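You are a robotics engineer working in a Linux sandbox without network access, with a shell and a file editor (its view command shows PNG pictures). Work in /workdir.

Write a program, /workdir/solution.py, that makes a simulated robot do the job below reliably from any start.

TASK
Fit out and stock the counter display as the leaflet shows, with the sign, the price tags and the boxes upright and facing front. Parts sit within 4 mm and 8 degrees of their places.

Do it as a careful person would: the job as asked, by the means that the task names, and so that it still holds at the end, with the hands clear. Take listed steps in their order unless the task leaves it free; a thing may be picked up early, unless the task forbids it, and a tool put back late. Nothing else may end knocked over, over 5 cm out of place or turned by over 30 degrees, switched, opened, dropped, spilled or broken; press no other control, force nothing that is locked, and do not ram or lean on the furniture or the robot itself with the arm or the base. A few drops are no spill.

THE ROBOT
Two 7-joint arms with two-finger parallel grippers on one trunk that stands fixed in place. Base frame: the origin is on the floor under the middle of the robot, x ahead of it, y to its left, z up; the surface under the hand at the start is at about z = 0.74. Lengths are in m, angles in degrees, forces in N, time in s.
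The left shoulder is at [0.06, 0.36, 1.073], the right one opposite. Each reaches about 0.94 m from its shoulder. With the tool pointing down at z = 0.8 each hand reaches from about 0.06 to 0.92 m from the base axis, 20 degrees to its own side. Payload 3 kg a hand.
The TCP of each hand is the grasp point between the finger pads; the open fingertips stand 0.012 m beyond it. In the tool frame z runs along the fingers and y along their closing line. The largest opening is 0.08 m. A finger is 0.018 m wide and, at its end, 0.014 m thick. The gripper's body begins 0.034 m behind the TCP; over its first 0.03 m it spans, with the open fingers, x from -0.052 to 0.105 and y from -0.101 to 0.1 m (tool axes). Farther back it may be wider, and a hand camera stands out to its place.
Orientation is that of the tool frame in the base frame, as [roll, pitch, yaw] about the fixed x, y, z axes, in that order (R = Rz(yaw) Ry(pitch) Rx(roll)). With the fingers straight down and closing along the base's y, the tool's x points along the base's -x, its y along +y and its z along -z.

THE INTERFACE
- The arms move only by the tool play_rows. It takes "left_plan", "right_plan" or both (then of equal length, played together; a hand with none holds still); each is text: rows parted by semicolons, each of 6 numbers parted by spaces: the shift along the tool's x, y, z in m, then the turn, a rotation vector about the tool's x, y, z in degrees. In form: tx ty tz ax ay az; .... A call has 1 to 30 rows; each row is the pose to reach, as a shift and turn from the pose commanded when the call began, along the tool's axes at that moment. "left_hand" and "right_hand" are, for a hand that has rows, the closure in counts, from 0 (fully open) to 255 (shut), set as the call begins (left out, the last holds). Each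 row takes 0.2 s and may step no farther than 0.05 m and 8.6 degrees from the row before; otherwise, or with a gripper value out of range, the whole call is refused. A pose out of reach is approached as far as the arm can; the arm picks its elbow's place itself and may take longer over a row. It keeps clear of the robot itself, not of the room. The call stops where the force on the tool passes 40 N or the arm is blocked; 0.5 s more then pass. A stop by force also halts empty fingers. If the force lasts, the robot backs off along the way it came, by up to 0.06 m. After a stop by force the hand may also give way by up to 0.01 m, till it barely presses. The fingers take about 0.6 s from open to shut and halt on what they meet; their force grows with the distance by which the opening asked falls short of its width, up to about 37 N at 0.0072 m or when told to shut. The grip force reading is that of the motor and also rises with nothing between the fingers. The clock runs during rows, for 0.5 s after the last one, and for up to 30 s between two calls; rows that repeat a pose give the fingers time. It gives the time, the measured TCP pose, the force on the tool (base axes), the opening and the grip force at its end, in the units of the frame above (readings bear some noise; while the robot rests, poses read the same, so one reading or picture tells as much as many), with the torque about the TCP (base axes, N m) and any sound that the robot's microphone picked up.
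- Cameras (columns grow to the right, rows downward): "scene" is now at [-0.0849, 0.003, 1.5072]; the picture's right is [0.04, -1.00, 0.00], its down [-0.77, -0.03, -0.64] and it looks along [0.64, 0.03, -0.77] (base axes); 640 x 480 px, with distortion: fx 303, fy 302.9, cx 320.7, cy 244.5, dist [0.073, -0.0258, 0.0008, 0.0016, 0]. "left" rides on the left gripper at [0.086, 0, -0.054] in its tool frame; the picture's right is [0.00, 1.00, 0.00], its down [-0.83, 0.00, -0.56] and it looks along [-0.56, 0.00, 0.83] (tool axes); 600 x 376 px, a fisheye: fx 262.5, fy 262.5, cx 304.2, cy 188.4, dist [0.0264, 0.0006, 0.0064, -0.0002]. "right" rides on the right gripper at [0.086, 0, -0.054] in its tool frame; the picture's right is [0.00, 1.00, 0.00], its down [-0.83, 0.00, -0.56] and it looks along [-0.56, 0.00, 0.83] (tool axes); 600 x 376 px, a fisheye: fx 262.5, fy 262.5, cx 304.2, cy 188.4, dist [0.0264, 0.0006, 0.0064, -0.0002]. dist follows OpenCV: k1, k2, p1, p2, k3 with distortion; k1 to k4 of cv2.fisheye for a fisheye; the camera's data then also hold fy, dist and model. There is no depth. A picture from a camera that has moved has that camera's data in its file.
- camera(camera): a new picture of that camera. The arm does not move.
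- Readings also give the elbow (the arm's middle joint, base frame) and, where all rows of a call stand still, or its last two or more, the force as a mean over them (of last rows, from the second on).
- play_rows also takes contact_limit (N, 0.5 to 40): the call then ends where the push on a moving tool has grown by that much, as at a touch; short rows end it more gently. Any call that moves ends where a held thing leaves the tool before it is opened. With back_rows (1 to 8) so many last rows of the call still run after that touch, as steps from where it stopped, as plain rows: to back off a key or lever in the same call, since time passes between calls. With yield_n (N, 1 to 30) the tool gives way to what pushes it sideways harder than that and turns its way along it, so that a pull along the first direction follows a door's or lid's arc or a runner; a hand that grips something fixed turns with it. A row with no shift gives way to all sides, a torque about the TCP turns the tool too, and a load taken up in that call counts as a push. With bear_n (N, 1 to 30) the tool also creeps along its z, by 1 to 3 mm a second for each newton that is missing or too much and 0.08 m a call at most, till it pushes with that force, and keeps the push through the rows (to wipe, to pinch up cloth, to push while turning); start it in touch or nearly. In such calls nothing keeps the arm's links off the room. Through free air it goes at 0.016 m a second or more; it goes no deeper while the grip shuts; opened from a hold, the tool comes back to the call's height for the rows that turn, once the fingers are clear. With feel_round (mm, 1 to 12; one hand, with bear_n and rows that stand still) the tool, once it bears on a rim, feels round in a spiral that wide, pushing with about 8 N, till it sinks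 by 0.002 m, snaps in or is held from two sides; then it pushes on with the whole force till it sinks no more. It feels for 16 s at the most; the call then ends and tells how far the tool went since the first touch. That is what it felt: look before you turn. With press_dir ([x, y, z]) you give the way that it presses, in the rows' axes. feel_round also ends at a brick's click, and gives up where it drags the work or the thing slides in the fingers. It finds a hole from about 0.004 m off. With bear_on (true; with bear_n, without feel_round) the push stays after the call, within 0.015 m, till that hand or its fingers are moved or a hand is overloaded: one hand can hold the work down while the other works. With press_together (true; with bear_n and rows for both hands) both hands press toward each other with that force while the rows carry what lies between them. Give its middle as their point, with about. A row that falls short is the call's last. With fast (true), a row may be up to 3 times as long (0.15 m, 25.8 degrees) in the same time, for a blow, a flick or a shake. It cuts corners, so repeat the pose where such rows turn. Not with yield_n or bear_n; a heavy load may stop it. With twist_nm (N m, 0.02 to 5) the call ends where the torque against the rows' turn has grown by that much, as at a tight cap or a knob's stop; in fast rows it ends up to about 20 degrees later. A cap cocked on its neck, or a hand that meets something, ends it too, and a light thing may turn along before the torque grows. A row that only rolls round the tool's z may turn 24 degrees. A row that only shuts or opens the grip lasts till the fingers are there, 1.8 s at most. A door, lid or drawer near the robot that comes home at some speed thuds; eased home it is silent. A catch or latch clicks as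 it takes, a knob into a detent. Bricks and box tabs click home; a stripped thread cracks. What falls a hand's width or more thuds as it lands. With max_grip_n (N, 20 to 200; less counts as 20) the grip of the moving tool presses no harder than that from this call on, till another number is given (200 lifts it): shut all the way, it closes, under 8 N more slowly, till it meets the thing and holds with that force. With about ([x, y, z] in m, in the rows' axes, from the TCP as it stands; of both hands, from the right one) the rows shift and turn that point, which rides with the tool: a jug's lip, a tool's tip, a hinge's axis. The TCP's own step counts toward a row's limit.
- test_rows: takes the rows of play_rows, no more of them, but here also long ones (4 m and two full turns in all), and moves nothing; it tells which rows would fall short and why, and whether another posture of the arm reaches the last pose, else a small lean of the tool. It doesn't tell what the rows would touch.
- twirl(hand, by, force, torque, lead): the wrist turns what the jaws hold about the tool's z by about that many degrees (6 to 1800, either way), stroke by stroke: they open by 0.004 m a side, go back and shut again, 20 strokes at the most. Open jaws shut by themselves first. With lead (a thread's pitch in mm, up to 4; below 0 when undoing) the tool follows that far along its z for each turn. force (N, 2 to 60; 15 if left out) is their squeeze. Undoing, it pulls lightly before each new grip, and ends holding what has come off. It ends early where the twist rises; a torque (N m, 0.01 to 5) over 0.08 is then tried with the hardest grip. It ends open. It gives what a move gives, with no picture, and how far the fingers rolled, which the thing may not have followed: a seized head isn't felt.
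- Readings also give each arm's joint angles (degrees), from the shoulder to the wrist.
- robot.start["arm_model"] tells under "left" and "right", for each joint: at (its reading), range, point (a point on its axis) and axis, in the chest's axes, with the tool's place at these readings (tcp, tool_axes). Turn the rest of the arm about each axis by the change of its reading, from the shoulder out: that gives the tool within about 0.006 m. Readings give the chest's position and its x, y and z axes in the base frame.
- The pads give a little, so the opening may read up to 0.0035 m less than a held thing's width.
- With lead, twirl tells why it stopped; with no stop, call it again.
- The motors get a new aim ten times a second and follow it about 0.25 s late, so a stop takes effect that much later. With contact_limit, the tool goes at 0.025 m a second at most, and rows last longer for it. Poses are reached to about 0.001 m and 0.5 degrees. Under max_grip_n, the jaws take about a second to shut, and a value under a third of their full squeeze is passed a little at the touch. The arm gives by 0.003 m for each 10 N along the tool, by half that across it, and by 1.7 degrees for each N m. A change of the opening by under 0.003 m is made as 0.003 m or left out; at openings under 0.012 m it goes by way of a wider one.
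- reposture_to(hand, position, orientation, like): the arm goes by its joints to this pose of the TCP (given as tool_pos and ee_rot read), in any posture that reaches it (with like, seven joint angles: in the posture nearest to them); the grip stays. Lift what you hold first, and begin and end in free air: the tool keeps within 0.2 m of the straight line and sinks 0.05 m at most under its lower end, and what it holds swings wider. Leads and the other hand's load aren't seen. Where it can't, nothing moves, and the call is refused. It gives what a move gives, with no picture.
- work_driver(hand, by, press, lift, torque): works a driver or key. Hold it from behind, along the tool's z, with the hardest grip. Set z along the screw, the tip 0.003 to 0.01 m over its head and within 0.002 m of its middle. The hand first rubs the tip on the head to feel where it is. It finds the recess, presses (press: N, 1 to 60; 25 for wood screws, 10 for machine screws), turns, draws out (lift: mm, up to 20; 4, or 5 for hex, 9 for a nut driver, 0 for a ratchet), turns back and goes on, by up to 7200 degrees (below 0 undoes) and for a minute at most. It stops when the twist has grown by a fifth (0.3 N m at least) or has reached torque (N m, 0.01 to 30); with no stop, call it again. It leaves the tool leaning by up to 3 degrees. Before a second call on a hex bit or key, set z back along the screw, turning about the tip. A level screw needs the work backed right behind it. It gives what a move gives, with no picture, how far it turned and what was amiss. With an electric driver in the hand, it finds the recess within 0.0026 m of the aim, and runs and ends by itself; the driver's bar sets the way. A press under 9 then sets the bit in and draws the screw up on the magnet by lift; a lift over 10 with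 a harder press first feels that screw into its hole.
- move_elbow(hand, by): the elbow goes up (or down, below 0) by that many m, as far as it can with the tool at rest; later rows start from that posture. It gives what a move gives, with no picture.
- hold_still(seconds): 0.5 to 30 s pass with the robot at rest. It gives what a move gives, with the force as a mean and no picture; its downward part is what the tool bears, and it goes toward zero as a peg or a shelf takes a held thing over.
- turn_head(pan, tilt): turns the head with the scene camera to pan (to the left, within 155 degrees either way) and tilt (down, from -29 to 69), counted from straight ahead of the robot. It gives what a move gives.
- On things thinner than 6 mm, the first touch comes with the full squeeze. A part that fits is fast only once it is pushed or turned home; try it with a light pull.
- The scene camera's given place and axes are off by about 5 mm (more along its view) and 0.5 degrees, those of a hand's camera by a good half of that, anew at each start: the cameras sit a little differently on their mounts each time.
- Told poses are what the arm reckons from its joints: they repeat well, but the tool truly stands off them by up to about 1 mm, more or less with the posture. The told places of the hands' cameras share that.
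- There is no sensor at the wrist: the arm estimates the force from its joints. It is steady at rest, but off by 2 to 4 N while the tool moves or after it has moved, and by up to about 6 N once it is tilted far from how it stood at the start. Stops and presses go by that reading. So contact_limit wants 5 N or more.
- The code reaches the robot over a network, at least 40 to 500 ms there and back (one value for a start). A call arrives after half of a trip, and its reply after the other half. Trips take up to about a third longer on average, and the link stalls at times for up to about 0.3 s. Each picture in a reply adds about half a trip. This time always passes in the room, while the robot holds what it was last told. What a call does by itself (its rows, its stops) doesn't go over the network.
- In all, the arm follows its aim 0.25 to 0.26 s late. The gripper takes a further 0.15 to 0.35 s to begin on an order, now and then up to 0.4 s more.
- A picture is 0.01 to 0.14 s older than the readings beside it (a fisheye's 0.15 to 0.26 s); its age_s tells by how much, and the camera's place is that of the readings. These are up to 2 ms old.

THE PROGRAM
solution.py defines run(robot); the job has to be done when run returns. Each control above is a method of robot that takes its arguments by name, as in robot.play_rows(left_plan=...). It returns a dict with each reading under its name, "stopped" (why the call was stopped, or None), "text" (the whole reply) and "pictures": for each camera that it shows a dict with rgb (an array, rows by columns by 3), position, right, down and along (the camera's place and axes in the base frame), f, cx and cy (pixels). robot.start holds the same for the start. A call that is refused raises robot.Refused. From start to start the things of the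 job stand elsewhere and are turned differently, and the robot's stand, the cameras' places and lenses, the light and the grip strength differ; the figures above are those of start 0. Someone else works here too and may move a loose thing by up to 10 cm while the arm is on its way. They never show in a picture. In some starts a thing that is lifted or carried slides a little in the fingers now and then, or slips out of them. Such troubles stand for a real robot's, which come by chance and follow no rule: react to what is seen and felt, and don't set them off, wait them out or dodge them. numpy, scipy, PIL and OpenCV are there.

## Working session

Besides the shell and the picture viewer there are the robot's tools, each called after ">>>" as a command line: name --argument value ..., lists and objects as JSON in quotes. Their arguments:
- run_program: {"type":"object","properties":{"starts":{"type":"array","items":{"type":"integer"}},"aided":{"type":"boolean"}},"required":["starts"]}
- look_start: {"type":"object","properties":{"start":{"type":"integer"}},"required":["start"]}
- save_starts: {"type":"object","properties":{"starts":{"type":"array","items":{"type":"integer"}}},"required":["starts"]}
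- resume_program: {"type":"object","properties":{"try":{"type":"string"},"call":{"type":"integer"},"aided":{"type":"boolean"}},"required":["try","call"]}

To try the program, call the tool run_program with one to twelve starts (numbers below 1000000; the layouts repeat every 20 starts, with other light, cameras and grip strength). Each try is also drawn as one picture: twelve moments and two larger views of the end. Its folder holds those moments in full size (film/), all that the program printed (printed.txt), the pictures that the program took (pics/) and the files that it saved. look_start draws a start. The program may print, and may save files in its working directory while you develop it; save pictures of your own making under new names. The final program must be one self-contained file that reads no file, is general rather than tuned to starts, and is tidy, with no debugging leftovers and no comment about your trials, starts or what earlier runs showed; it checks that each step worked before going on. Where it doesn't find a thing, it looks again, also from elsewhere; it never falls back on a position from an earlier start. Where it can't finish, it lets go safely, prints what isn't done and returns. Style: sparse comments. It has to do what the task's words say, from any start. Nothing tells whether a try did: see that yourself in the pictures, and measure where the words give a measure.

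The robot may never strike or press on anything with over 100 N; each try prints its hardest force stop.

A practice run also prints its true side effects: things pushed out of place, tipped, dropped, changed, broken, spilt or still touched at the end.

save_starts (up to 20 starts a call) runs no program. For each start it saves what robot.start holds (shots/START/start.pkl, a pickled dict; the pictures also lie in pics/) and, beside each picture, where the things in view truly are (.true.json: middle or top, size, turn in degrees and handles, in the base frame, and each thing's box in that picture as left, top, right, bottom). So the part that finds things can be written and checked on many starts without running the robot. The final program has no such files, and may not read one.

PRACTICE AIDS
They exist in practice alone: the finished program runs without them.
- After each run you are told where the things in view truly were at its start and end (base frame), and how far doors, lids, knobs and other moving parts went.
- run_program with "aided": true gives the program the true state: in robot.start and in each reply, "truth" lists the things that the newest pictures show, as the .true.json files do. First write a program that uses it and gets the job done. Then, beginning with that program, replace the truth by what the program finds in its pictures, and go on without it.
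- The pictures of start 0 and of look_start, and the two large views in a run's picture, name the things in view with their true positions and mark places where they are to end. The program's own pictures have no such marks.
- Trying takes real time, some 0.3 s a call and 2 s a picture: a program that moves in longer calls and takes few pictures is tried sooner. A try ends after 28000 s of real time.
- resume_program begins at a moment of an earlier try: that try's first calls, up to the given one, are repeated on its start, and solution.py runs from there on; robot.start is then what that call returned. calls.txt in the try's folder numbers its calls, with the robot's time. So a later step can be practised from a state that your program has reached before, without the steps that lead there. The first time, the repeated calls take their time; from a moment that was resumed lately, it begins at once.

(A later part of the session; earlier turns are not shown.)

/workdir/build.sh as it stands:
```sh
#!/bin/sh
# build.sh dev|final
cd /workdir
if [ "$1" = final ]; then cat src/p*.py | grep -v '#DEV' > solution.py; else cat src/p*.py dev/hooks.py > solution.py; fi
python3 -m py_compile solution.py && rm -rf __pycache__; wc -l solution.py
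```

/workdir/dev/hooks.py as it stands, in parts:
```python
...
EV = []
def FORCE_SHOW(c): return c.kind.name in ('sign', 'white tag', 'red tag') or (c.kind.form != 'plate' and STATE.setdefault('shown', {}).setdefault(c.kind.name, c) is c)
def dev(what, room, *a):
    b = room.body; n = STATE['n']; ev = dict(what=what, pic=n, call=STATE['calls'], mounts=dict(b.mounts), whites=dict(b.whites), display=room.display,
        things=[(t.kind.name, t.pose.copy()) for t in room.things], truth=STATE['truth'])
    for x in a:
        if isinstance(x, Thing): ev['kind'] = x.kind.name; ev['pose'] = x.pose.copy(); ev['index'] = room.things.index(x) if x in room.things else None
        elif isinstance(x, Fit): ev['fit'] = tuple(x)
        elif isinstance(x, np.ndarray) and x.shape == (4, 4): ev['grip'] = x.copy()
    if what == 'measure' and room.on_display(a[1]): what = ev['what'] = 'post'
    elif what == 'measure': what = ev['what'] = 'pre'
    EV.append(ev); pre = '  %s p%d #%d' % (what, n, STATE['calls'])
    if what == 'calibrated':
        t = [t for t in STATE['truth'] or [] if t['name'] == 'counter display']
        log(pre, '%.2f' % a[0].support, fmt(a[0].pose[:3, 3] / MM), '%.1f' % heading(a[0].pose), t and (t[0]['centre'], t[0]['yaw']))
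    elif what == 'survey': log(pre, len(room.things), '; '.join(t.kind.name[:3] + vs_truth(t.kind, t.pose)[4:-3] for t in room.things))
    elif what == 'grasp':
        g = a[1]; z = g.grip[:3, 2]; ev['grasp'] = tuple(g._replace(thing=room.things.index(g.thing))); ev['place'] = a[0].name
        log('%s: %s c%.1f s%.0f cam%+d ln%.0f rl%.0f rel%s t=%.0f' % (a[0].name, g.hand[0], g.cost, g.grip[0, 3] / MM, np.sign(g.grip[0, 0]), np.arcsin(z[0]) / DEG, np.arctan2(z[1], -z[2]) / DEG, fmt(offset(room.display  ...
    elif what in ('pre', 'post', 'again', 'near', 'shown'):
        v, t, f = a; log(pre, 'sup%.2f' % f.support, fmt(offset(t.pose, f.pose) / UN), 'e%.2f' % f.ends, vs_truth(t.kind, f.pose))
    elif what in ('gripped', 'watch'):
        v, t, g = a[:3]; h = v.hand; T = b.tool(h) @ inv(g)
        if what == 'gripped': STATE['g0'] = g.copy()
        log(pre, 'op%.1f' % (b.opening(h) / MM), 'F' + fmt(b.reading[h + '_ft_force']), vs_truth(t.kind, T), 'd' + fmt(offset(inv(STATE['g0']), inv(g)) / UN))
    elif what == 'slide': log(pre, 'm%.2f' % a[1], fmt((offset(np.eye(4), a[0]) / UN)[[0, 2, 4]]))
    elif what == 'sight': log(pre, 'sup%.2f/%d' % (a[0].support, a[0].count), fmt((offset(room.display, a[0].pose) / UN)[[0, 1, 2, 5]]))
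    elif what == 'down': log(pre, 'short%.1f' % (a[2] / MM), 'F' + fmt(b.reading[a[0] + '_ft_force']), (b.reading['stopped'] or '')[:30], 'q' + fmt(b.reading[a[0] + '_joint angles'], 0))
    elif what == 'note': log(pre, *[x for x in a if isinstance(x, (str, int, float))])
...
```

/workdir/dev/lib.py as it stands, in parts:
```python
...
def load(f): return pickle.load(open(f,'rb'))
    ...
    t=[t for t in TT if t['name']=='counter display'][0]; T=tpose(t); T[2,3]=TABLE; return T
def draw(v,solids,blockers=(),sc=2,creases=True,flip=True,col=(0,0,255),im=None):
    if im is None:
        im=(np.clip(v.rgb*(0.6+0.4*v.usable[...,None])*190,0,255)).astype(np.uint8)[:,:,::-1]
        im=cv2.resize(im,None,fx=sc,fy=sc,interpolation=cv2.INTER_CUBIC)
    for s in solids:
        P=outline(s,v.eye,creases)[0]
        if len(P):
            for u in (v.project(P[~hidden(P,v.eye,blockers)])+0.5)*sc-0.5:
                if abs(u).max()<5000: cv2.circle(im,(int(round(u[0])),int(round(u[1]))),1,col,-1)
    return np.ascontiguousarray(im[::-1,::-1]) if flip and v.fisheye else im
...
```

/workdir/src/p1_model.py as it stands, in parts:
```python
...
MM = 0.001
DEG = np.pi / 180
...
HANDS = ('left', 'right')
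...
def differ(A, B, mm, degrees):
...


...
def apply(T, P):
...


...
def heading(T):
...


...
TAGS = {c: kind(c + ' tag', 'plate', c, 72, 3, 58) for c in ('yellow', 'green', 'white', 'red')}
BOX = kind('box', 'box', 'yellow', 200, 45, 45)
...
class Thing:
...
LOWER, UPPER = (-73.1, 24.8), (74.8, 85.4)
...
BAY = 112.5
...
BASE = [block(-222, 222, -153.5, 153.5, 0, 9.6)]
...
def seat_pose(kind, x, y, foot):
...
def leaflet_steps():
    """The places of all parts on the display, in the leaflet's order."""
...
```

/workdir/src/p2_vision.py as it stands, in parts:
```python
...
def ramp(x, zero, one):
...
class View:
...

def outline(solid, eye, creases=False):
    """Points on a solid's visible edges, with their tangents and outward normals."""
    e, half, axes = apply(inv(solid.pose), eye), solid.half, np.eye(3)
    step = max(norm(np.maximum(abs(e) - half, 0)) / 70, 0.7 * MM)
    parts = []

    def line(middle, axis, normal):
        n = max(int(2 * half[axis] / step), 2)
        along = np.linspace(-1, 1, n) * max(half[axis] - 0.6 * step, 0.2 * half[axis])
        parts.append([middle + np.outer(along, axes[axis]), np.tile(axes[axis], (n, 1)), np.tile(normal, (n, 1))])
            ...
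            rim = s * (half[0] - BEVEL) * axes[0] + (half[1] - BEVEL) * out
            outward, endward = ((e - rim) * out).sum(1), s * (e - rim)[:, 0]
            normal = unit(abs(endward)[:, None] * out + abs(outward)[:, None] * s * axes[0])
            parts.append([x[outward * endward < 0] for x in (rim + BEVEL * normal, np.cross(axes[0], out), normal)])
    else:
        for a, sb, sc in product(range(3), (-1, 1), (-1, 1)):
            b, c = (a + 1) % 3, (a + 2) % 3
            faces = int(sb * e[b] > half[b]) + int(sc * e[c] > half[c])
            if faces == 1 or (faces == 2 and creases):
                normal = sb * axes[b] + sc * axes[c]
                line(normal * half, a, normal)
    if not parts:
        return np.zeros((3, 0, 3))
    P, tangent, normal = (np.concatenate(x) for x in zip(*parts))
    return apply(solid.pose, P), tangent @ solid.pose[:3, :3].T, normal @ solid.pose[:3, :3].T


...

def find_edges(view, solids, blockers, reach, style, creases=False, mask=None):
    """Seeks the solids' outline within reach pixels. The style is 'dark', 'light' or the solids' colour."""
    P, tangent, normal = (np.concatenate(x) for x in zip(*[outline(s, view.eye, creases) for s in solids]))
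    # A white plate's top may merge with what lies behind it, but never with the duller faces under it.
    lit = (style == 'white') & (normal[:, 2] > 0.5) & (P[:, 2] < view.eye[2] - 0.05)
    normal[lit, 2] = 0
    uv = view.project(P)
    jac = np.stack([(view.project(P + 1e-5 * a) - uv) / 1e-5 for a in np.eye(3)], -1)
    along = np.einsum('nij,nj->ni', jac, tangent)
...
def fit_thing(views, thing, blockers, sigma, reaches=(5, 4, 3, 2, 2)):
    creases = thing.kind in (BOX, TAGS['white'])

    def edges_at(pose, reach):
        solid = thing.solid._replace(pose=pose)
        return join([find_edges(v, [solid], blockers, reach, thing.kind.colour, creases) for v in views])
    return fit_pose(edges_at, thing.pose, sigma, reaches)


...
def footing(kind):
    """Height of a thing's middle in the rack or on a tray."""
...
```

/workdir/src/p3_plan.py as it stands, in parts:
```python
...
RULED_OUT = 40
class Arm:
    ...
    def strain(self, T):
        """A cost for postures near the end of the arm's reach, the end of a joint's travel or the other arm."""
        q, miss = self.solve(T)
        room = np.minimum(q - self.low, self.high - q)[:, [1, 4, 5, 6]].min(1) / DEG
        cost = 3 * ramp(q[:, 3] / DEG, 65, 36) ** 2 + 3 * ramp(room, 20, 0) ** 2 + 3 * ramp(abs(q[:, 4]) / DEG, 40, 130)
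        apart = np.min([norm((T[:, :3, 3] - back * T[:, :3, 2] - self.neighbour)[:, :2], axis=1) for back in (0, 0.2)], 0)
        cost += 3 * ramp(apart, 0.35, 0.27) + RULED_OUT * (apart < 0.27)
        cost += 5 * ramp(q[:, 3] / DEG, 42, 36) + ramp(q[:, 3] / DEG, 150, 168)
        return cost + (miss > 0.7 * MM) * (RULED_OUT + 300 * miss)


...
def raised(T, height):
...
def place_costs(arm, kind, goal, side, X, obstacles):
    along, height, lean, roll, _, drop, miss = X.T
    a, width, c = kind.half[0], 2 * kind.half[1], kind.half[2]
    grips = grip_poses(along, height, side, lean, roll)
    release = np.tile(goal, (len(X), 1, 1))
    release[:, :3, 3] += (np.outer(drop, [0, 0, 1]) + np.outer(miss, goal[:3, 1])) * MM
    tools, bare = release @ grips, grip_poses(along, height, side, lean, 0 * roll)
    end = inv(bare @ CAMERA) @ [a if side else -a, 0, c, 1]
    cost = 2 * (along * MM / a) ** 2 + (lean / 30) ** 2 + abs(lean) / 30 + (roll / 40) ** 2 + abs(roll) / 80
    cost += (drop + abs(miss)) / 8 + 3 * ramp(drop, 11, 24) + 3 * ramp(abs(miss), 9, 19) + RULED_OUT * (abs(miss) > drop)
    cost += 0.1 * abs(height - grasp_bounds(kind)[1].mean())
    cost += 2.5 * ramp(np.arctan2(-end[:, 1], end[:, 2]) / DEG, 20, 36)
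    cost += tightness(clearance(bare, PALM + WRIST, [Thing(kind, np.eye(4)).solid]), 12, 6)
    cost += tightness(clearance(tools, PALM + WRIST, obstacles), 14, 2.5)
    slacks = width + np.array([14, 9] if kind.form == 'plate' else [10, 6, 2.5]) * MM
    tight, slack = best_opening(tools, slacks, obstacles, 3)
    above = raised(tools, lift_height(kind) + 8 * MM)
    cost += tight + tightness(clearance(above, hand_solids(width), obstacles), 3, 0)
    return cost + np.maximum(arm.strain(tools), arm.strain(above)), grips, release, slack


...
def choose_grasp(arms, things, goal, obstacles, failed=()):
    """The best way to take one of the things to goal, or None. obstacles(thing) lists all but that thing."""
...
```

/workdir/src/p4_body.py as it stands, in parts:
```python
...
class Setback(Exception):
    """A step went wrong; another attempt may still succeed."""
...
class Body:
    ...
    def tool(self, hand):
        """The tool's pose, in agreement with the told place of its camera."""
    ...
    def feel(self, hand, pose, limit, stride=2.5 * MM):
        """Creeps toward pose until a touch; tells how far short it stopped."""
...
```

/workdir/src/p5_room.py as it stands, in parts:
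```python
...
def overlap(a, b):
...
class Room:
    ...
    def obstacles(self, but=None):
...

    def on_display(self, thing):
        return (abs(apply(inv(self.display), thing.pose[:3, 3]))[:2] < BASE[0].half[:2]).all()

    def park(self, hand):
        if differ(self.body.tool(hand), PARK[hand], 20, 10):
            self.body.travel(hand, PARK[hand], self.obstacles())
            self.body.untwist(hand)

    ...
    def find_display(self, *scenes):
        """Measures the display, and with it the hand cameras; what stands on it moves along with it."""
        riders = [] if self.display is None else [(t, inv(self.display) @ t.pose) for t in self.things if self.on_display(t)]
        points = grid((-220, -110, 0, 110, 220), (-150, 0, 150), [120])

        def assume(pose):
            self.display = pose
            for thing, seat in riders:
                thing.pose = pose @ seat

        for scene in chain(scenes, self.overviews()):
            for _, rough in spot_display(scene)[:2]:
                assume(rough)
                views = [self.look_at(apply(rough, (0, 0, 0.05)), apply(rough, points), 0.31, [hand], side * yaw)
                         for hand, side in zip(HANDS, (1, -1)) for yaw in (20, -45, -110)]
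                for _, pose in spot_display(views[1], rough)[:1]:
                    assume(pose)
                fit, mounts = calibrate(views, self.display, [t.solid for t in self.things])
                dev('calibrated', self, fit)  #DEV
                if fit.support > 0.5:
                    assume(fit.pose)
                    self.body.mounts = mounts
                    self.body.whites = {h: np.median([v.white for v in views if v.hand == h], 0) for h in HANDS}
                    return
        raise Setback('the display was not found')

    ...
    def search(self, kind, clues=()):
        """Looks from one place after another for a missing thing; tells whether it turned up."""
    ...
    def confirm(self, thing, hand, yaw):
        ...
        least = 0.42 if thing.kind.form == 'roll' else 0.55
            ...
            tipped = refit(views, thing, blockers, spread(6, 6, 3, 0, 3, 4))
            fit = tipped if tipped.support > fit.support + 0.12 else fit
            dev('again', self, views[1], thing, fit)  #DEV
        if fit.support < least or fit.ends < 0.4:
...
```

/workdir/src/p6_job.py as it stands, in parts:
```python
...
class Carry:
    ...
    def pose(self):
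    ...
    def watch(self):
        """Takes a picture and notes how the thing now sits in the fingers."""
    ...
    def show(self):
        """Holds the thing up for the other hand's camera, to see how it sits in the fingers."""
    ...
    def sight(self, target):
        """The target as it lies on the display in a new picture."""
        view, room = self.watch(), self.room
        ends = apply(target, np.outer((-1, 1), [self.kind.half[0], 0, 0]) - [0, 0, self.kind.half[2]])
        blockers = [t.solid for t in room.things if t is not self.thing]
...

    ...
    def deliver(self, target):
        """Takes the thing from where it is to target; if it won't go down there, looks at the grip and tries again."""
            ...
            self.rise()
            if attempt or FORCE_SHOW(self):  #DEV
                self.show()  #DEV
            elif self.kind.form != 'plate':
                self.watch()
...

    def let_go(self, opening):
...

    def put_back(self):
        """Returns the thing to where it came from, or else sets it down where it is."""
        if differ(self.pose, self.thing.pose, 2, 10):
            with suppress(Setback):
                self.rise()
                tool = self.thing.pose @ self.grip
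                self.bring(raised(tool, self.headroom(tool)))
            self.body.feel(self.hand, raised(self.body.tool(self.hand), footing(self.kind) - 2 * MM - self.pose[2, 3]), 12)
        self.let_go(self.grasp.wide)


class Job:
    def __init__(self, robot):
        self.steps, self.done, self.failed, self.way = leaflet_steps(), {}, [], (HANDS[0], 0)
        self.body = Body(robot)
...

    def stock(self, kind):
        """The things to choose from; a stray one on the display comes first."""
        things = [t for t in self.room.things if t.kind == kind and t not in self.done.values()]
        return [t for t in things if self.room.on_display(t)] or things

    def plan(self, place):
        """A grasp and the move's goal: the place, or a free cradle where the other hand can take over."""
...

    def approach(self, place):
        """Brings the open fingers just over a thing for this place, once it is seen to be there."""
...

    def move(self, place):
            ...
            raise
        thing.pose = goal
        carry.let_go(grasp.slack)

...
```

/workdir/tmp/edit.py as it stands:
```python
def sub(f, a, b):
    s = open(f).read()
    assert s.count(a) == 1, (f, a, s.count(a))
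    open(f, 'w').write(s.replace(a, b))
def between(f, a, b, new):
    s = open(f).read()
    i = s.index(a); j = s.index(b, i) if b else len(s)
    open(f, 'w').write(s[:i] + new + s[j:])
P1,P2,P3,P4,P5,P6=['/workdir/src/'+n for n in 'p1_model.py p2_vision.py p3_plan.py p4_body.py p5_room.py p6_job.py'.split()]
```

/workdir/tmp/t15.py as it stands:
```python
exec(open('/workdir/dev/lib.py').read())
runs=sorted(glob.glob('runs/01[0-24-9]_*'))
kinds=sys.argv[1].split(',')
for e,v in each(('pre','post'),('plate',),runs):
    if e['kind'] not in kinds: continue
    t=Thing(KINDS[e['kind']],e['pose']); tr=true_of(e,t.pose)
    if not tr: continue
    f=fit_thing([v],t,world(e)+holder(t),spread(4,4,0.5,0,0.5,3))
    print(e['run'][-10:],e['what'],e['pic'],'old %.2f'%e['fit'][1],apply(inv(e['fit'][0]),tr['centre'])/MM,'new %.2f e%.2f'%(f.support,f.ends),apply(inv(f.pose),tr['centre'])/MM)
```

```bash
cd /workdir; python3 - <<'EOF'
exec(open('/workdir/tmp/edit.py').read())
sub(P2, """            if faces == 1 or (faces == 2 and creases):
                normal = sb * axes[b] + sc * axes[c]
                line(normal * half, a, normal)
""", """            normal = sb * axes[b] + sc * axes[c]
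            if faces == 1 or (faces == 2 and a in creases):
                line(normal * half, a, normal)
""")
sub(P2, '''def outline(solid, eye, creases=False):
    """Points on a solid's visible edges, with their tangents and outward normals."""''', '''def outline(solid, eye, creases=()):
    """Points on a solid's outline and on its creases along these axes, with their tangents and outward normals."""''')
sub(P2, "style, creases=False, mask=None)", "style, creases=(), mask=None)")
sub(P2, "creases = thing.kind in (BOX, TAGS['white'])", "creases = {BOX: (0, 1, 2), TAGS['white']: (0,)}.get(thing.kind, ())")
sub('/workdir/dev/lib.py', "creases=True,flip", "creases=(0,1,2),flip")
EOF
python3 tmp/t15.py 'white tag' | cut -c1-100 | awk 'NR%1==0' | tail -24
```

```text
11_start46 pre 43 old 0.99 [0.05 0.21 0.01] new 0.99 e0.98 [-0.01  0.77  0.15]
11_start46 post 48 old 0.80 [-0.84  1.43 -1.43] new 0.76 e0.44 [-0.75  2.13 -1.69]
12_start40 pre 48 old 1.00 [-0.57  0.1   0.03] new 1.00 e1.00 [-0.57  0.1   0.04]
12_start40 post 54 old 0.74 [1.64 3.58 0.33] new 0.86 e0.79 [-1.01  0.79  0.28]
12_start47 pre 56 old 0.99 [ 0.18 -0.3   0.1 ] new 0.99 e0.98 [ 0.17 -0.22  0.17]
12_start47 post 62 old 0.74 [ 0.64 -0.05  0.63] new 0.81 e0.51 [ 0.59 -0.17  0.63]
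12_start48 pre 50 old 1.00 [-0.71 -0.58  0.05] new 1.00 e1.00 [-0.71 -0.58  0.06]
12_start48 post 56 old 0.86 [-0.96  0.14  0.5 ] new 0.91 e0.77 [-0.94  0.02  0.47]
12_start49 pre 48 old 1.00 [-0.84  1.    0.04] new 1.00 e1.00 [-0.82  1.05  0.08]
12_start49 post 54 old 0.78 [-0.36  2.02 -0.08] new 0.85 e0.62 [-0.4   1.89 -0.1 ]
12_start54 pre 48 old 0.99 [-0.21  0.02  0.04] new 0.99 e0.97 [-0.21  0.03  0.06]
12_start54 post 54 old 0.78 [0.61 0.13 0.66] new 0.86 e0.67 [ 0.58 -0.01  0.63]
12_start59 pre 71 old 1.00 [-0.15  0.55  0.08] new 1.00 e1.00 [-0.14  0.58  0.12]
12_start59 post 77 old 0.74 [0.69 3.73 0.34] new 0.88 e0.69 [-0.22  0.84  0.38]
14_start60 pre 46 old 1.00 [-1.22 -1.18  0.  ] new 1.00 e1.00 [-1.2  -1.14  0.05]
14_start60 post 53 old 0.58 [ 1.83  3.36 -0.72] new 0.64 e0.54 [-0.83  0.48 -0.75]
14_start60 post 55 old 0.82 [-2.56 -1.3   3.89] new 0.87 e0.64 [-2.63 -1.54  3.87]
14_start60 post 62 old 0.84 [-1.39  0.5  -0.71] new 0.90 e0.74 [-1.39  0.52 -0.7 ]
14_start62 pre 46 old 0.56 [-0.56 -4.45  0.06] new 0.88 e0.80 [ 0.36 -1.89  0.05]
14_start62 post 56 old 0.91 [ 0.48 -1.3  -0.46] new 0.95 e0.87 [ 0.49 -1.22 -0.43]
14_start67 pre 45 old 0.94 [ 1.11 -0.86  0.03] new 0.96 e1.00 [ 1.14 -0.84  0.04]
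14_start67 post 51 old 0.76 [-0.76 -1.04 -0.59] new 0.86 e0.64 [-0.78 -1.16 -0.59]
14_start68 pre 45 old 0.97 [0.32 0.53 0.05] new 0.98 e0.95 [0.33 0.53 0.07]
14_start68 post 52 old 0.83 [ 0.17  0.46 -0.5 ] new 0.89 e0.72 [ 0.17  0.42 -0.5 ]
```

```bash
cd /workdir; cat > tmp/t16.py <<'EOF'
exec(open('/workdir/dev/lib.py').read())
E,R=load('runs/014_start68/ev.pkl')
for e in E:
    if 420<=e['call']<=481 and e['what'] in('pre','again','note','open'):
        print(e['what'],e['call'],[(np.round(p[:3,3],3).tolist(),round(heading(p))) for k,p in e['things'] if k=='green roll'])
for r in R:
    if 456<=r[0]<=465: print(r[0],r[1],r[3].get('left_tool_pos'),r[3].get('left_ee_rot'),r[3].get('left_opening'),r[3].get('left_joint angles'),str(r[3]['stopped'])[:60])
EOF
python3 tmp/t16.py
```

```text
pre 422 [([0.639, -0.211, 0.767], 1), ([0.635, -0.387, 0.767], -1), ([0.637, -0.299, 0.767], -3)]
note 457 [([0.64, -0.21, 0.767], 0), ([0.635, -0.387, 0.767], -1), ([0.637, -0.299, 0.767], -3)]
open 463 [([0.64, -0.21, 0.767], 0), ([0.635, -0.387, 0.767], -1), ([0.637, -0.299, 0.767], -3)]
note 464 [([0.64, -0.21, 0.767], 0), ([0.635, -0.387, 0.767], -1), ([0.637, -0.299, 0.767], -3)]
pre 467 [([0.64, -0.21, 0.767], 0), ([0.635, -0.387, 0.767], -1), ([0.637, -0.299, 0.767], -3)]
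again 473 [([0.64, -0.21, 0.767], 0), ([0.635, -0.387, 0.767], -1), ([0.637, -0.299, 0.767], -3)]
note 475 [([0.635, -0.387, 0.767], -1), ([0.637, -0.299, 0.767], -3)]
pre 480 [([0.635, -0.387, 0.767], -1), ([0.637, -0.299, 0.767], -3), ([0.64, -0.201, 0.767], 1)]
456 play_rows [0.7476, 0.1109, 1.1094] [171.0, -4.6, 71.4] 0.0426 [36.2, 29.0, -20.4, 76.6, 5.5, 67.0, -91.7] None
457 play_rows [0.9003, 0.1928, 0.9174] [-173.2, -15.1, -9.7] 0.0426 [14.3, 74.9, -6.2, 24.8, -2.0, 65.8, -174.7] None
458 hold_still [0.9002, 0.1928, 0.9169] [-173.1, -15.1, -9.7] 0.0426 [14.4, 74.9, -6.2, 24.8, -2.0, 65.8, -174.7] None
459 play_rows [0.8983, 0.1939, 0.9514] [-173.1, -15.1, -9.7] 0.0426 [14.6, 72.4, -7.4, 24.3, -0.8, 68.8, -175.3] None
460 play_rows [0.7003, -0.2096, 0.8514] [169.9, -14.8, 3.1] 0.0426 [42.4, 70.7, -0.7, 42.7, -3.4, 49.1, -134.0] None
461 play_rows [0.7003, -0.2096, 0.8096] [169.9, -14.8, 3.1] 0.0426 [42.3, 77.6, -0.4, 36.3, -3.7, 48.7, -133.9] None
462 play_rows [0.6987, -0.2081, 0.7766] [169.9, -14.8, 3.1] 0.0426 [42.7, 85.4, -2.0, 26.9, -1.8, 50.2, -134.4] None
463 play_rows [0.6987, -0.208, 0.7769] [169.9, -14.8, 3.1] 0.0618 [42.7, 85.3, -2.0, 26.9, -1.8, 50.3, -134.4] None
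464 play_rows [0.689, -0.2028, 0.811] [169.9, -14.8, 3.1] 0.0618 [43.8, 69.8, -3.0, 50.7, -1.0, 42.0, -134.4] None
465 play_rows [0.6025, -0.2103, 0.9304] [180.0, -15.1, 0.4] 0.0618 [54.7, 47.5, -9.1, 71.3, -6.0, 51.8, -127.2] None
```

```bash
cd /workdir; python3 - <<'EOF'
exec(open('/workdir/tmp/edit.py').read())
sub(P3, "5 * ramp(q[:, 3] / DEG, 42, 36)", "7 * ramp(q[:, 3] / DEG, 45, 36)")
sub(P3, "3 * ramp(drop, 11, 24) + 3 * ramp(abs(miss), 9, 19)", "2 * ramp(drop, 11, 24) + 2 * ramp(abs(miss), 9, 19)")
sub(P5, "            fit = tipped if tipped.support > fit.support + 0.12 else fit\n",
 "            if tipped.support > fit.support + 0.12 and tipped.pose[2, 3] > self.lowest(thing) - 1.5 * MM:\n                fit = tipped\n")
sub(P5, "    def park(self, hand):", '''    def lowest(self, thing):
        """The height of a thing's middle when it is seated, which is less than its own if it is tipped."""
        return thing.pose[2, 3] - abs(thing.pose[2, 0]) * thing.kind.half[0]

    def park(self, hand):''')
sub(P5, '''    def on_display(self, thing):
        return (abs(apply(inv(self.display), thing.pose[:3, 3]))[:2] < BASE[0].half[:2]).all()''', '''    def on_display(self, pose):
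        return (abs(apply(inv(self.display), pose[:3, 3]))[:2] < BASE[0].half[:2]).all()''')
sub(P5, "if self.on_display(t)]", "if self.on_display(t.pose)]")
sub(P6, "if self.room.on_display(t)] or things", "if self.room.on_display(t.pose)] or things")
sub('/workdir/dev/hooks.py', "room.on_display(a[1])", "room.on_display(a[1].pose)")
sub('/workdir/dev/hooks.py', "def FORCE_SHOW(c): return c.kind.name in ('sign', 'white tag', 'red tag') or (c.kind.form != 'plate' and STATE.setdefault('shown', {}).setdefault(c.kind.name, c) is c)\n", "")
sub(P6, """            if attempt or FORCE_SHOW(self):  #DEV
                self.show()  #DEV
""", """            if attempt:
                self.show()
""")
sub(P6, """        view, room = self.watch(), self.room
        ends =""", """        room = self.room
        if not room.on_display(target):
            return target
        view = self.watch()
        ends =""")
sub(P6, '''"""The target as it lies on the display in a new picture."""''', '''"""The target as a new picture shows it, if it lies on the display."""''')
between(P6, "    def put_back(self)", "class Job:", '''    def put_back(self):
        """Returns the thing to where it came from, or else sets it down where it is."""
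        if differ(self.pose, self.thing.pose, 2, 10):
            try:
                self.deliver(self.thing.pose)
            except Setback:
                self.body.feel(self.hand, raised(self.body.tool(self.hand), footing(self.kind) - self.pose[2, 3]), 12)
        self.let_go(self.grasp.wide)


''')
between(P6, "    def plan(self, place)", "    def approach(", '''    def stopovers(self, kind):
        """Free spots for changing hands or grips: a front cradle, or an emptied slot of the rack."""
        if kind.form == 'plate':
            poses = [t.pose for t in self.emptied if t.kind.half == kind.half]
        else:
            poses = [self.room.display @ seat_pose(kind, x, LOWER[0] - 31, LOWER[1]) for x in (-BAY, BAY)]
        spots = [Thing(kind, pose) for pose in poses]
        return [spot for spot in spots if not any(overlap(spot, thing) for thing in self.room.things)]

    def plan(self, place):
        """A grasp and the move's goal: the place, or a stopover from which the place is easier to serve."""
        room, arms, kind = self.room, self.body.arms, place.kind
        if not self.stock(kind) and not room.search(kind):
            raise Setback('it was not found')
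        things, goal = self.stock(kind), room.display @ place.pose
        grasp = choose_grasp(arms, things, goal, room.obstacles, self.failed)
        cost = grasp.cost if grasp else RULED_OUT
        if cost > 13 and not room.on_display(things[0].pose):
            for stopover in self.stopovers(kind):
                first = choose_grasp(arms, things, stopover.pose, room.obstacles, self.failed)
                second = first and choose_grasp(arms, [stopover], goal, lambda _: room.obstacles(first.thing))
                if second and max(first.cost, second.cost) + 3 < cost:
                    return first, stopover.pose
        if not grasp:
            raise Setback('no hand can take it there')
        return grasp, goal

''')
sub(P6, "self.steps, self.done, self.failed, self.way = leaflet_steps(), {}, [], (HANDS[0], 0)", "self.steps, self.done, self.emptied = leaflet_steps(), {}, []\n        self.failed, self.way = [], (HANDS[0], 0)")
sub(P6, "        thing.pose = goal\n", "        if not room.on_display(thing.pose):\n            self.emptied.append(Thing(thing.kind, thing.pose))\n        thing.pose = goal\n")
EOF
./build.sh dev
```

```text
1606 solution.py
```

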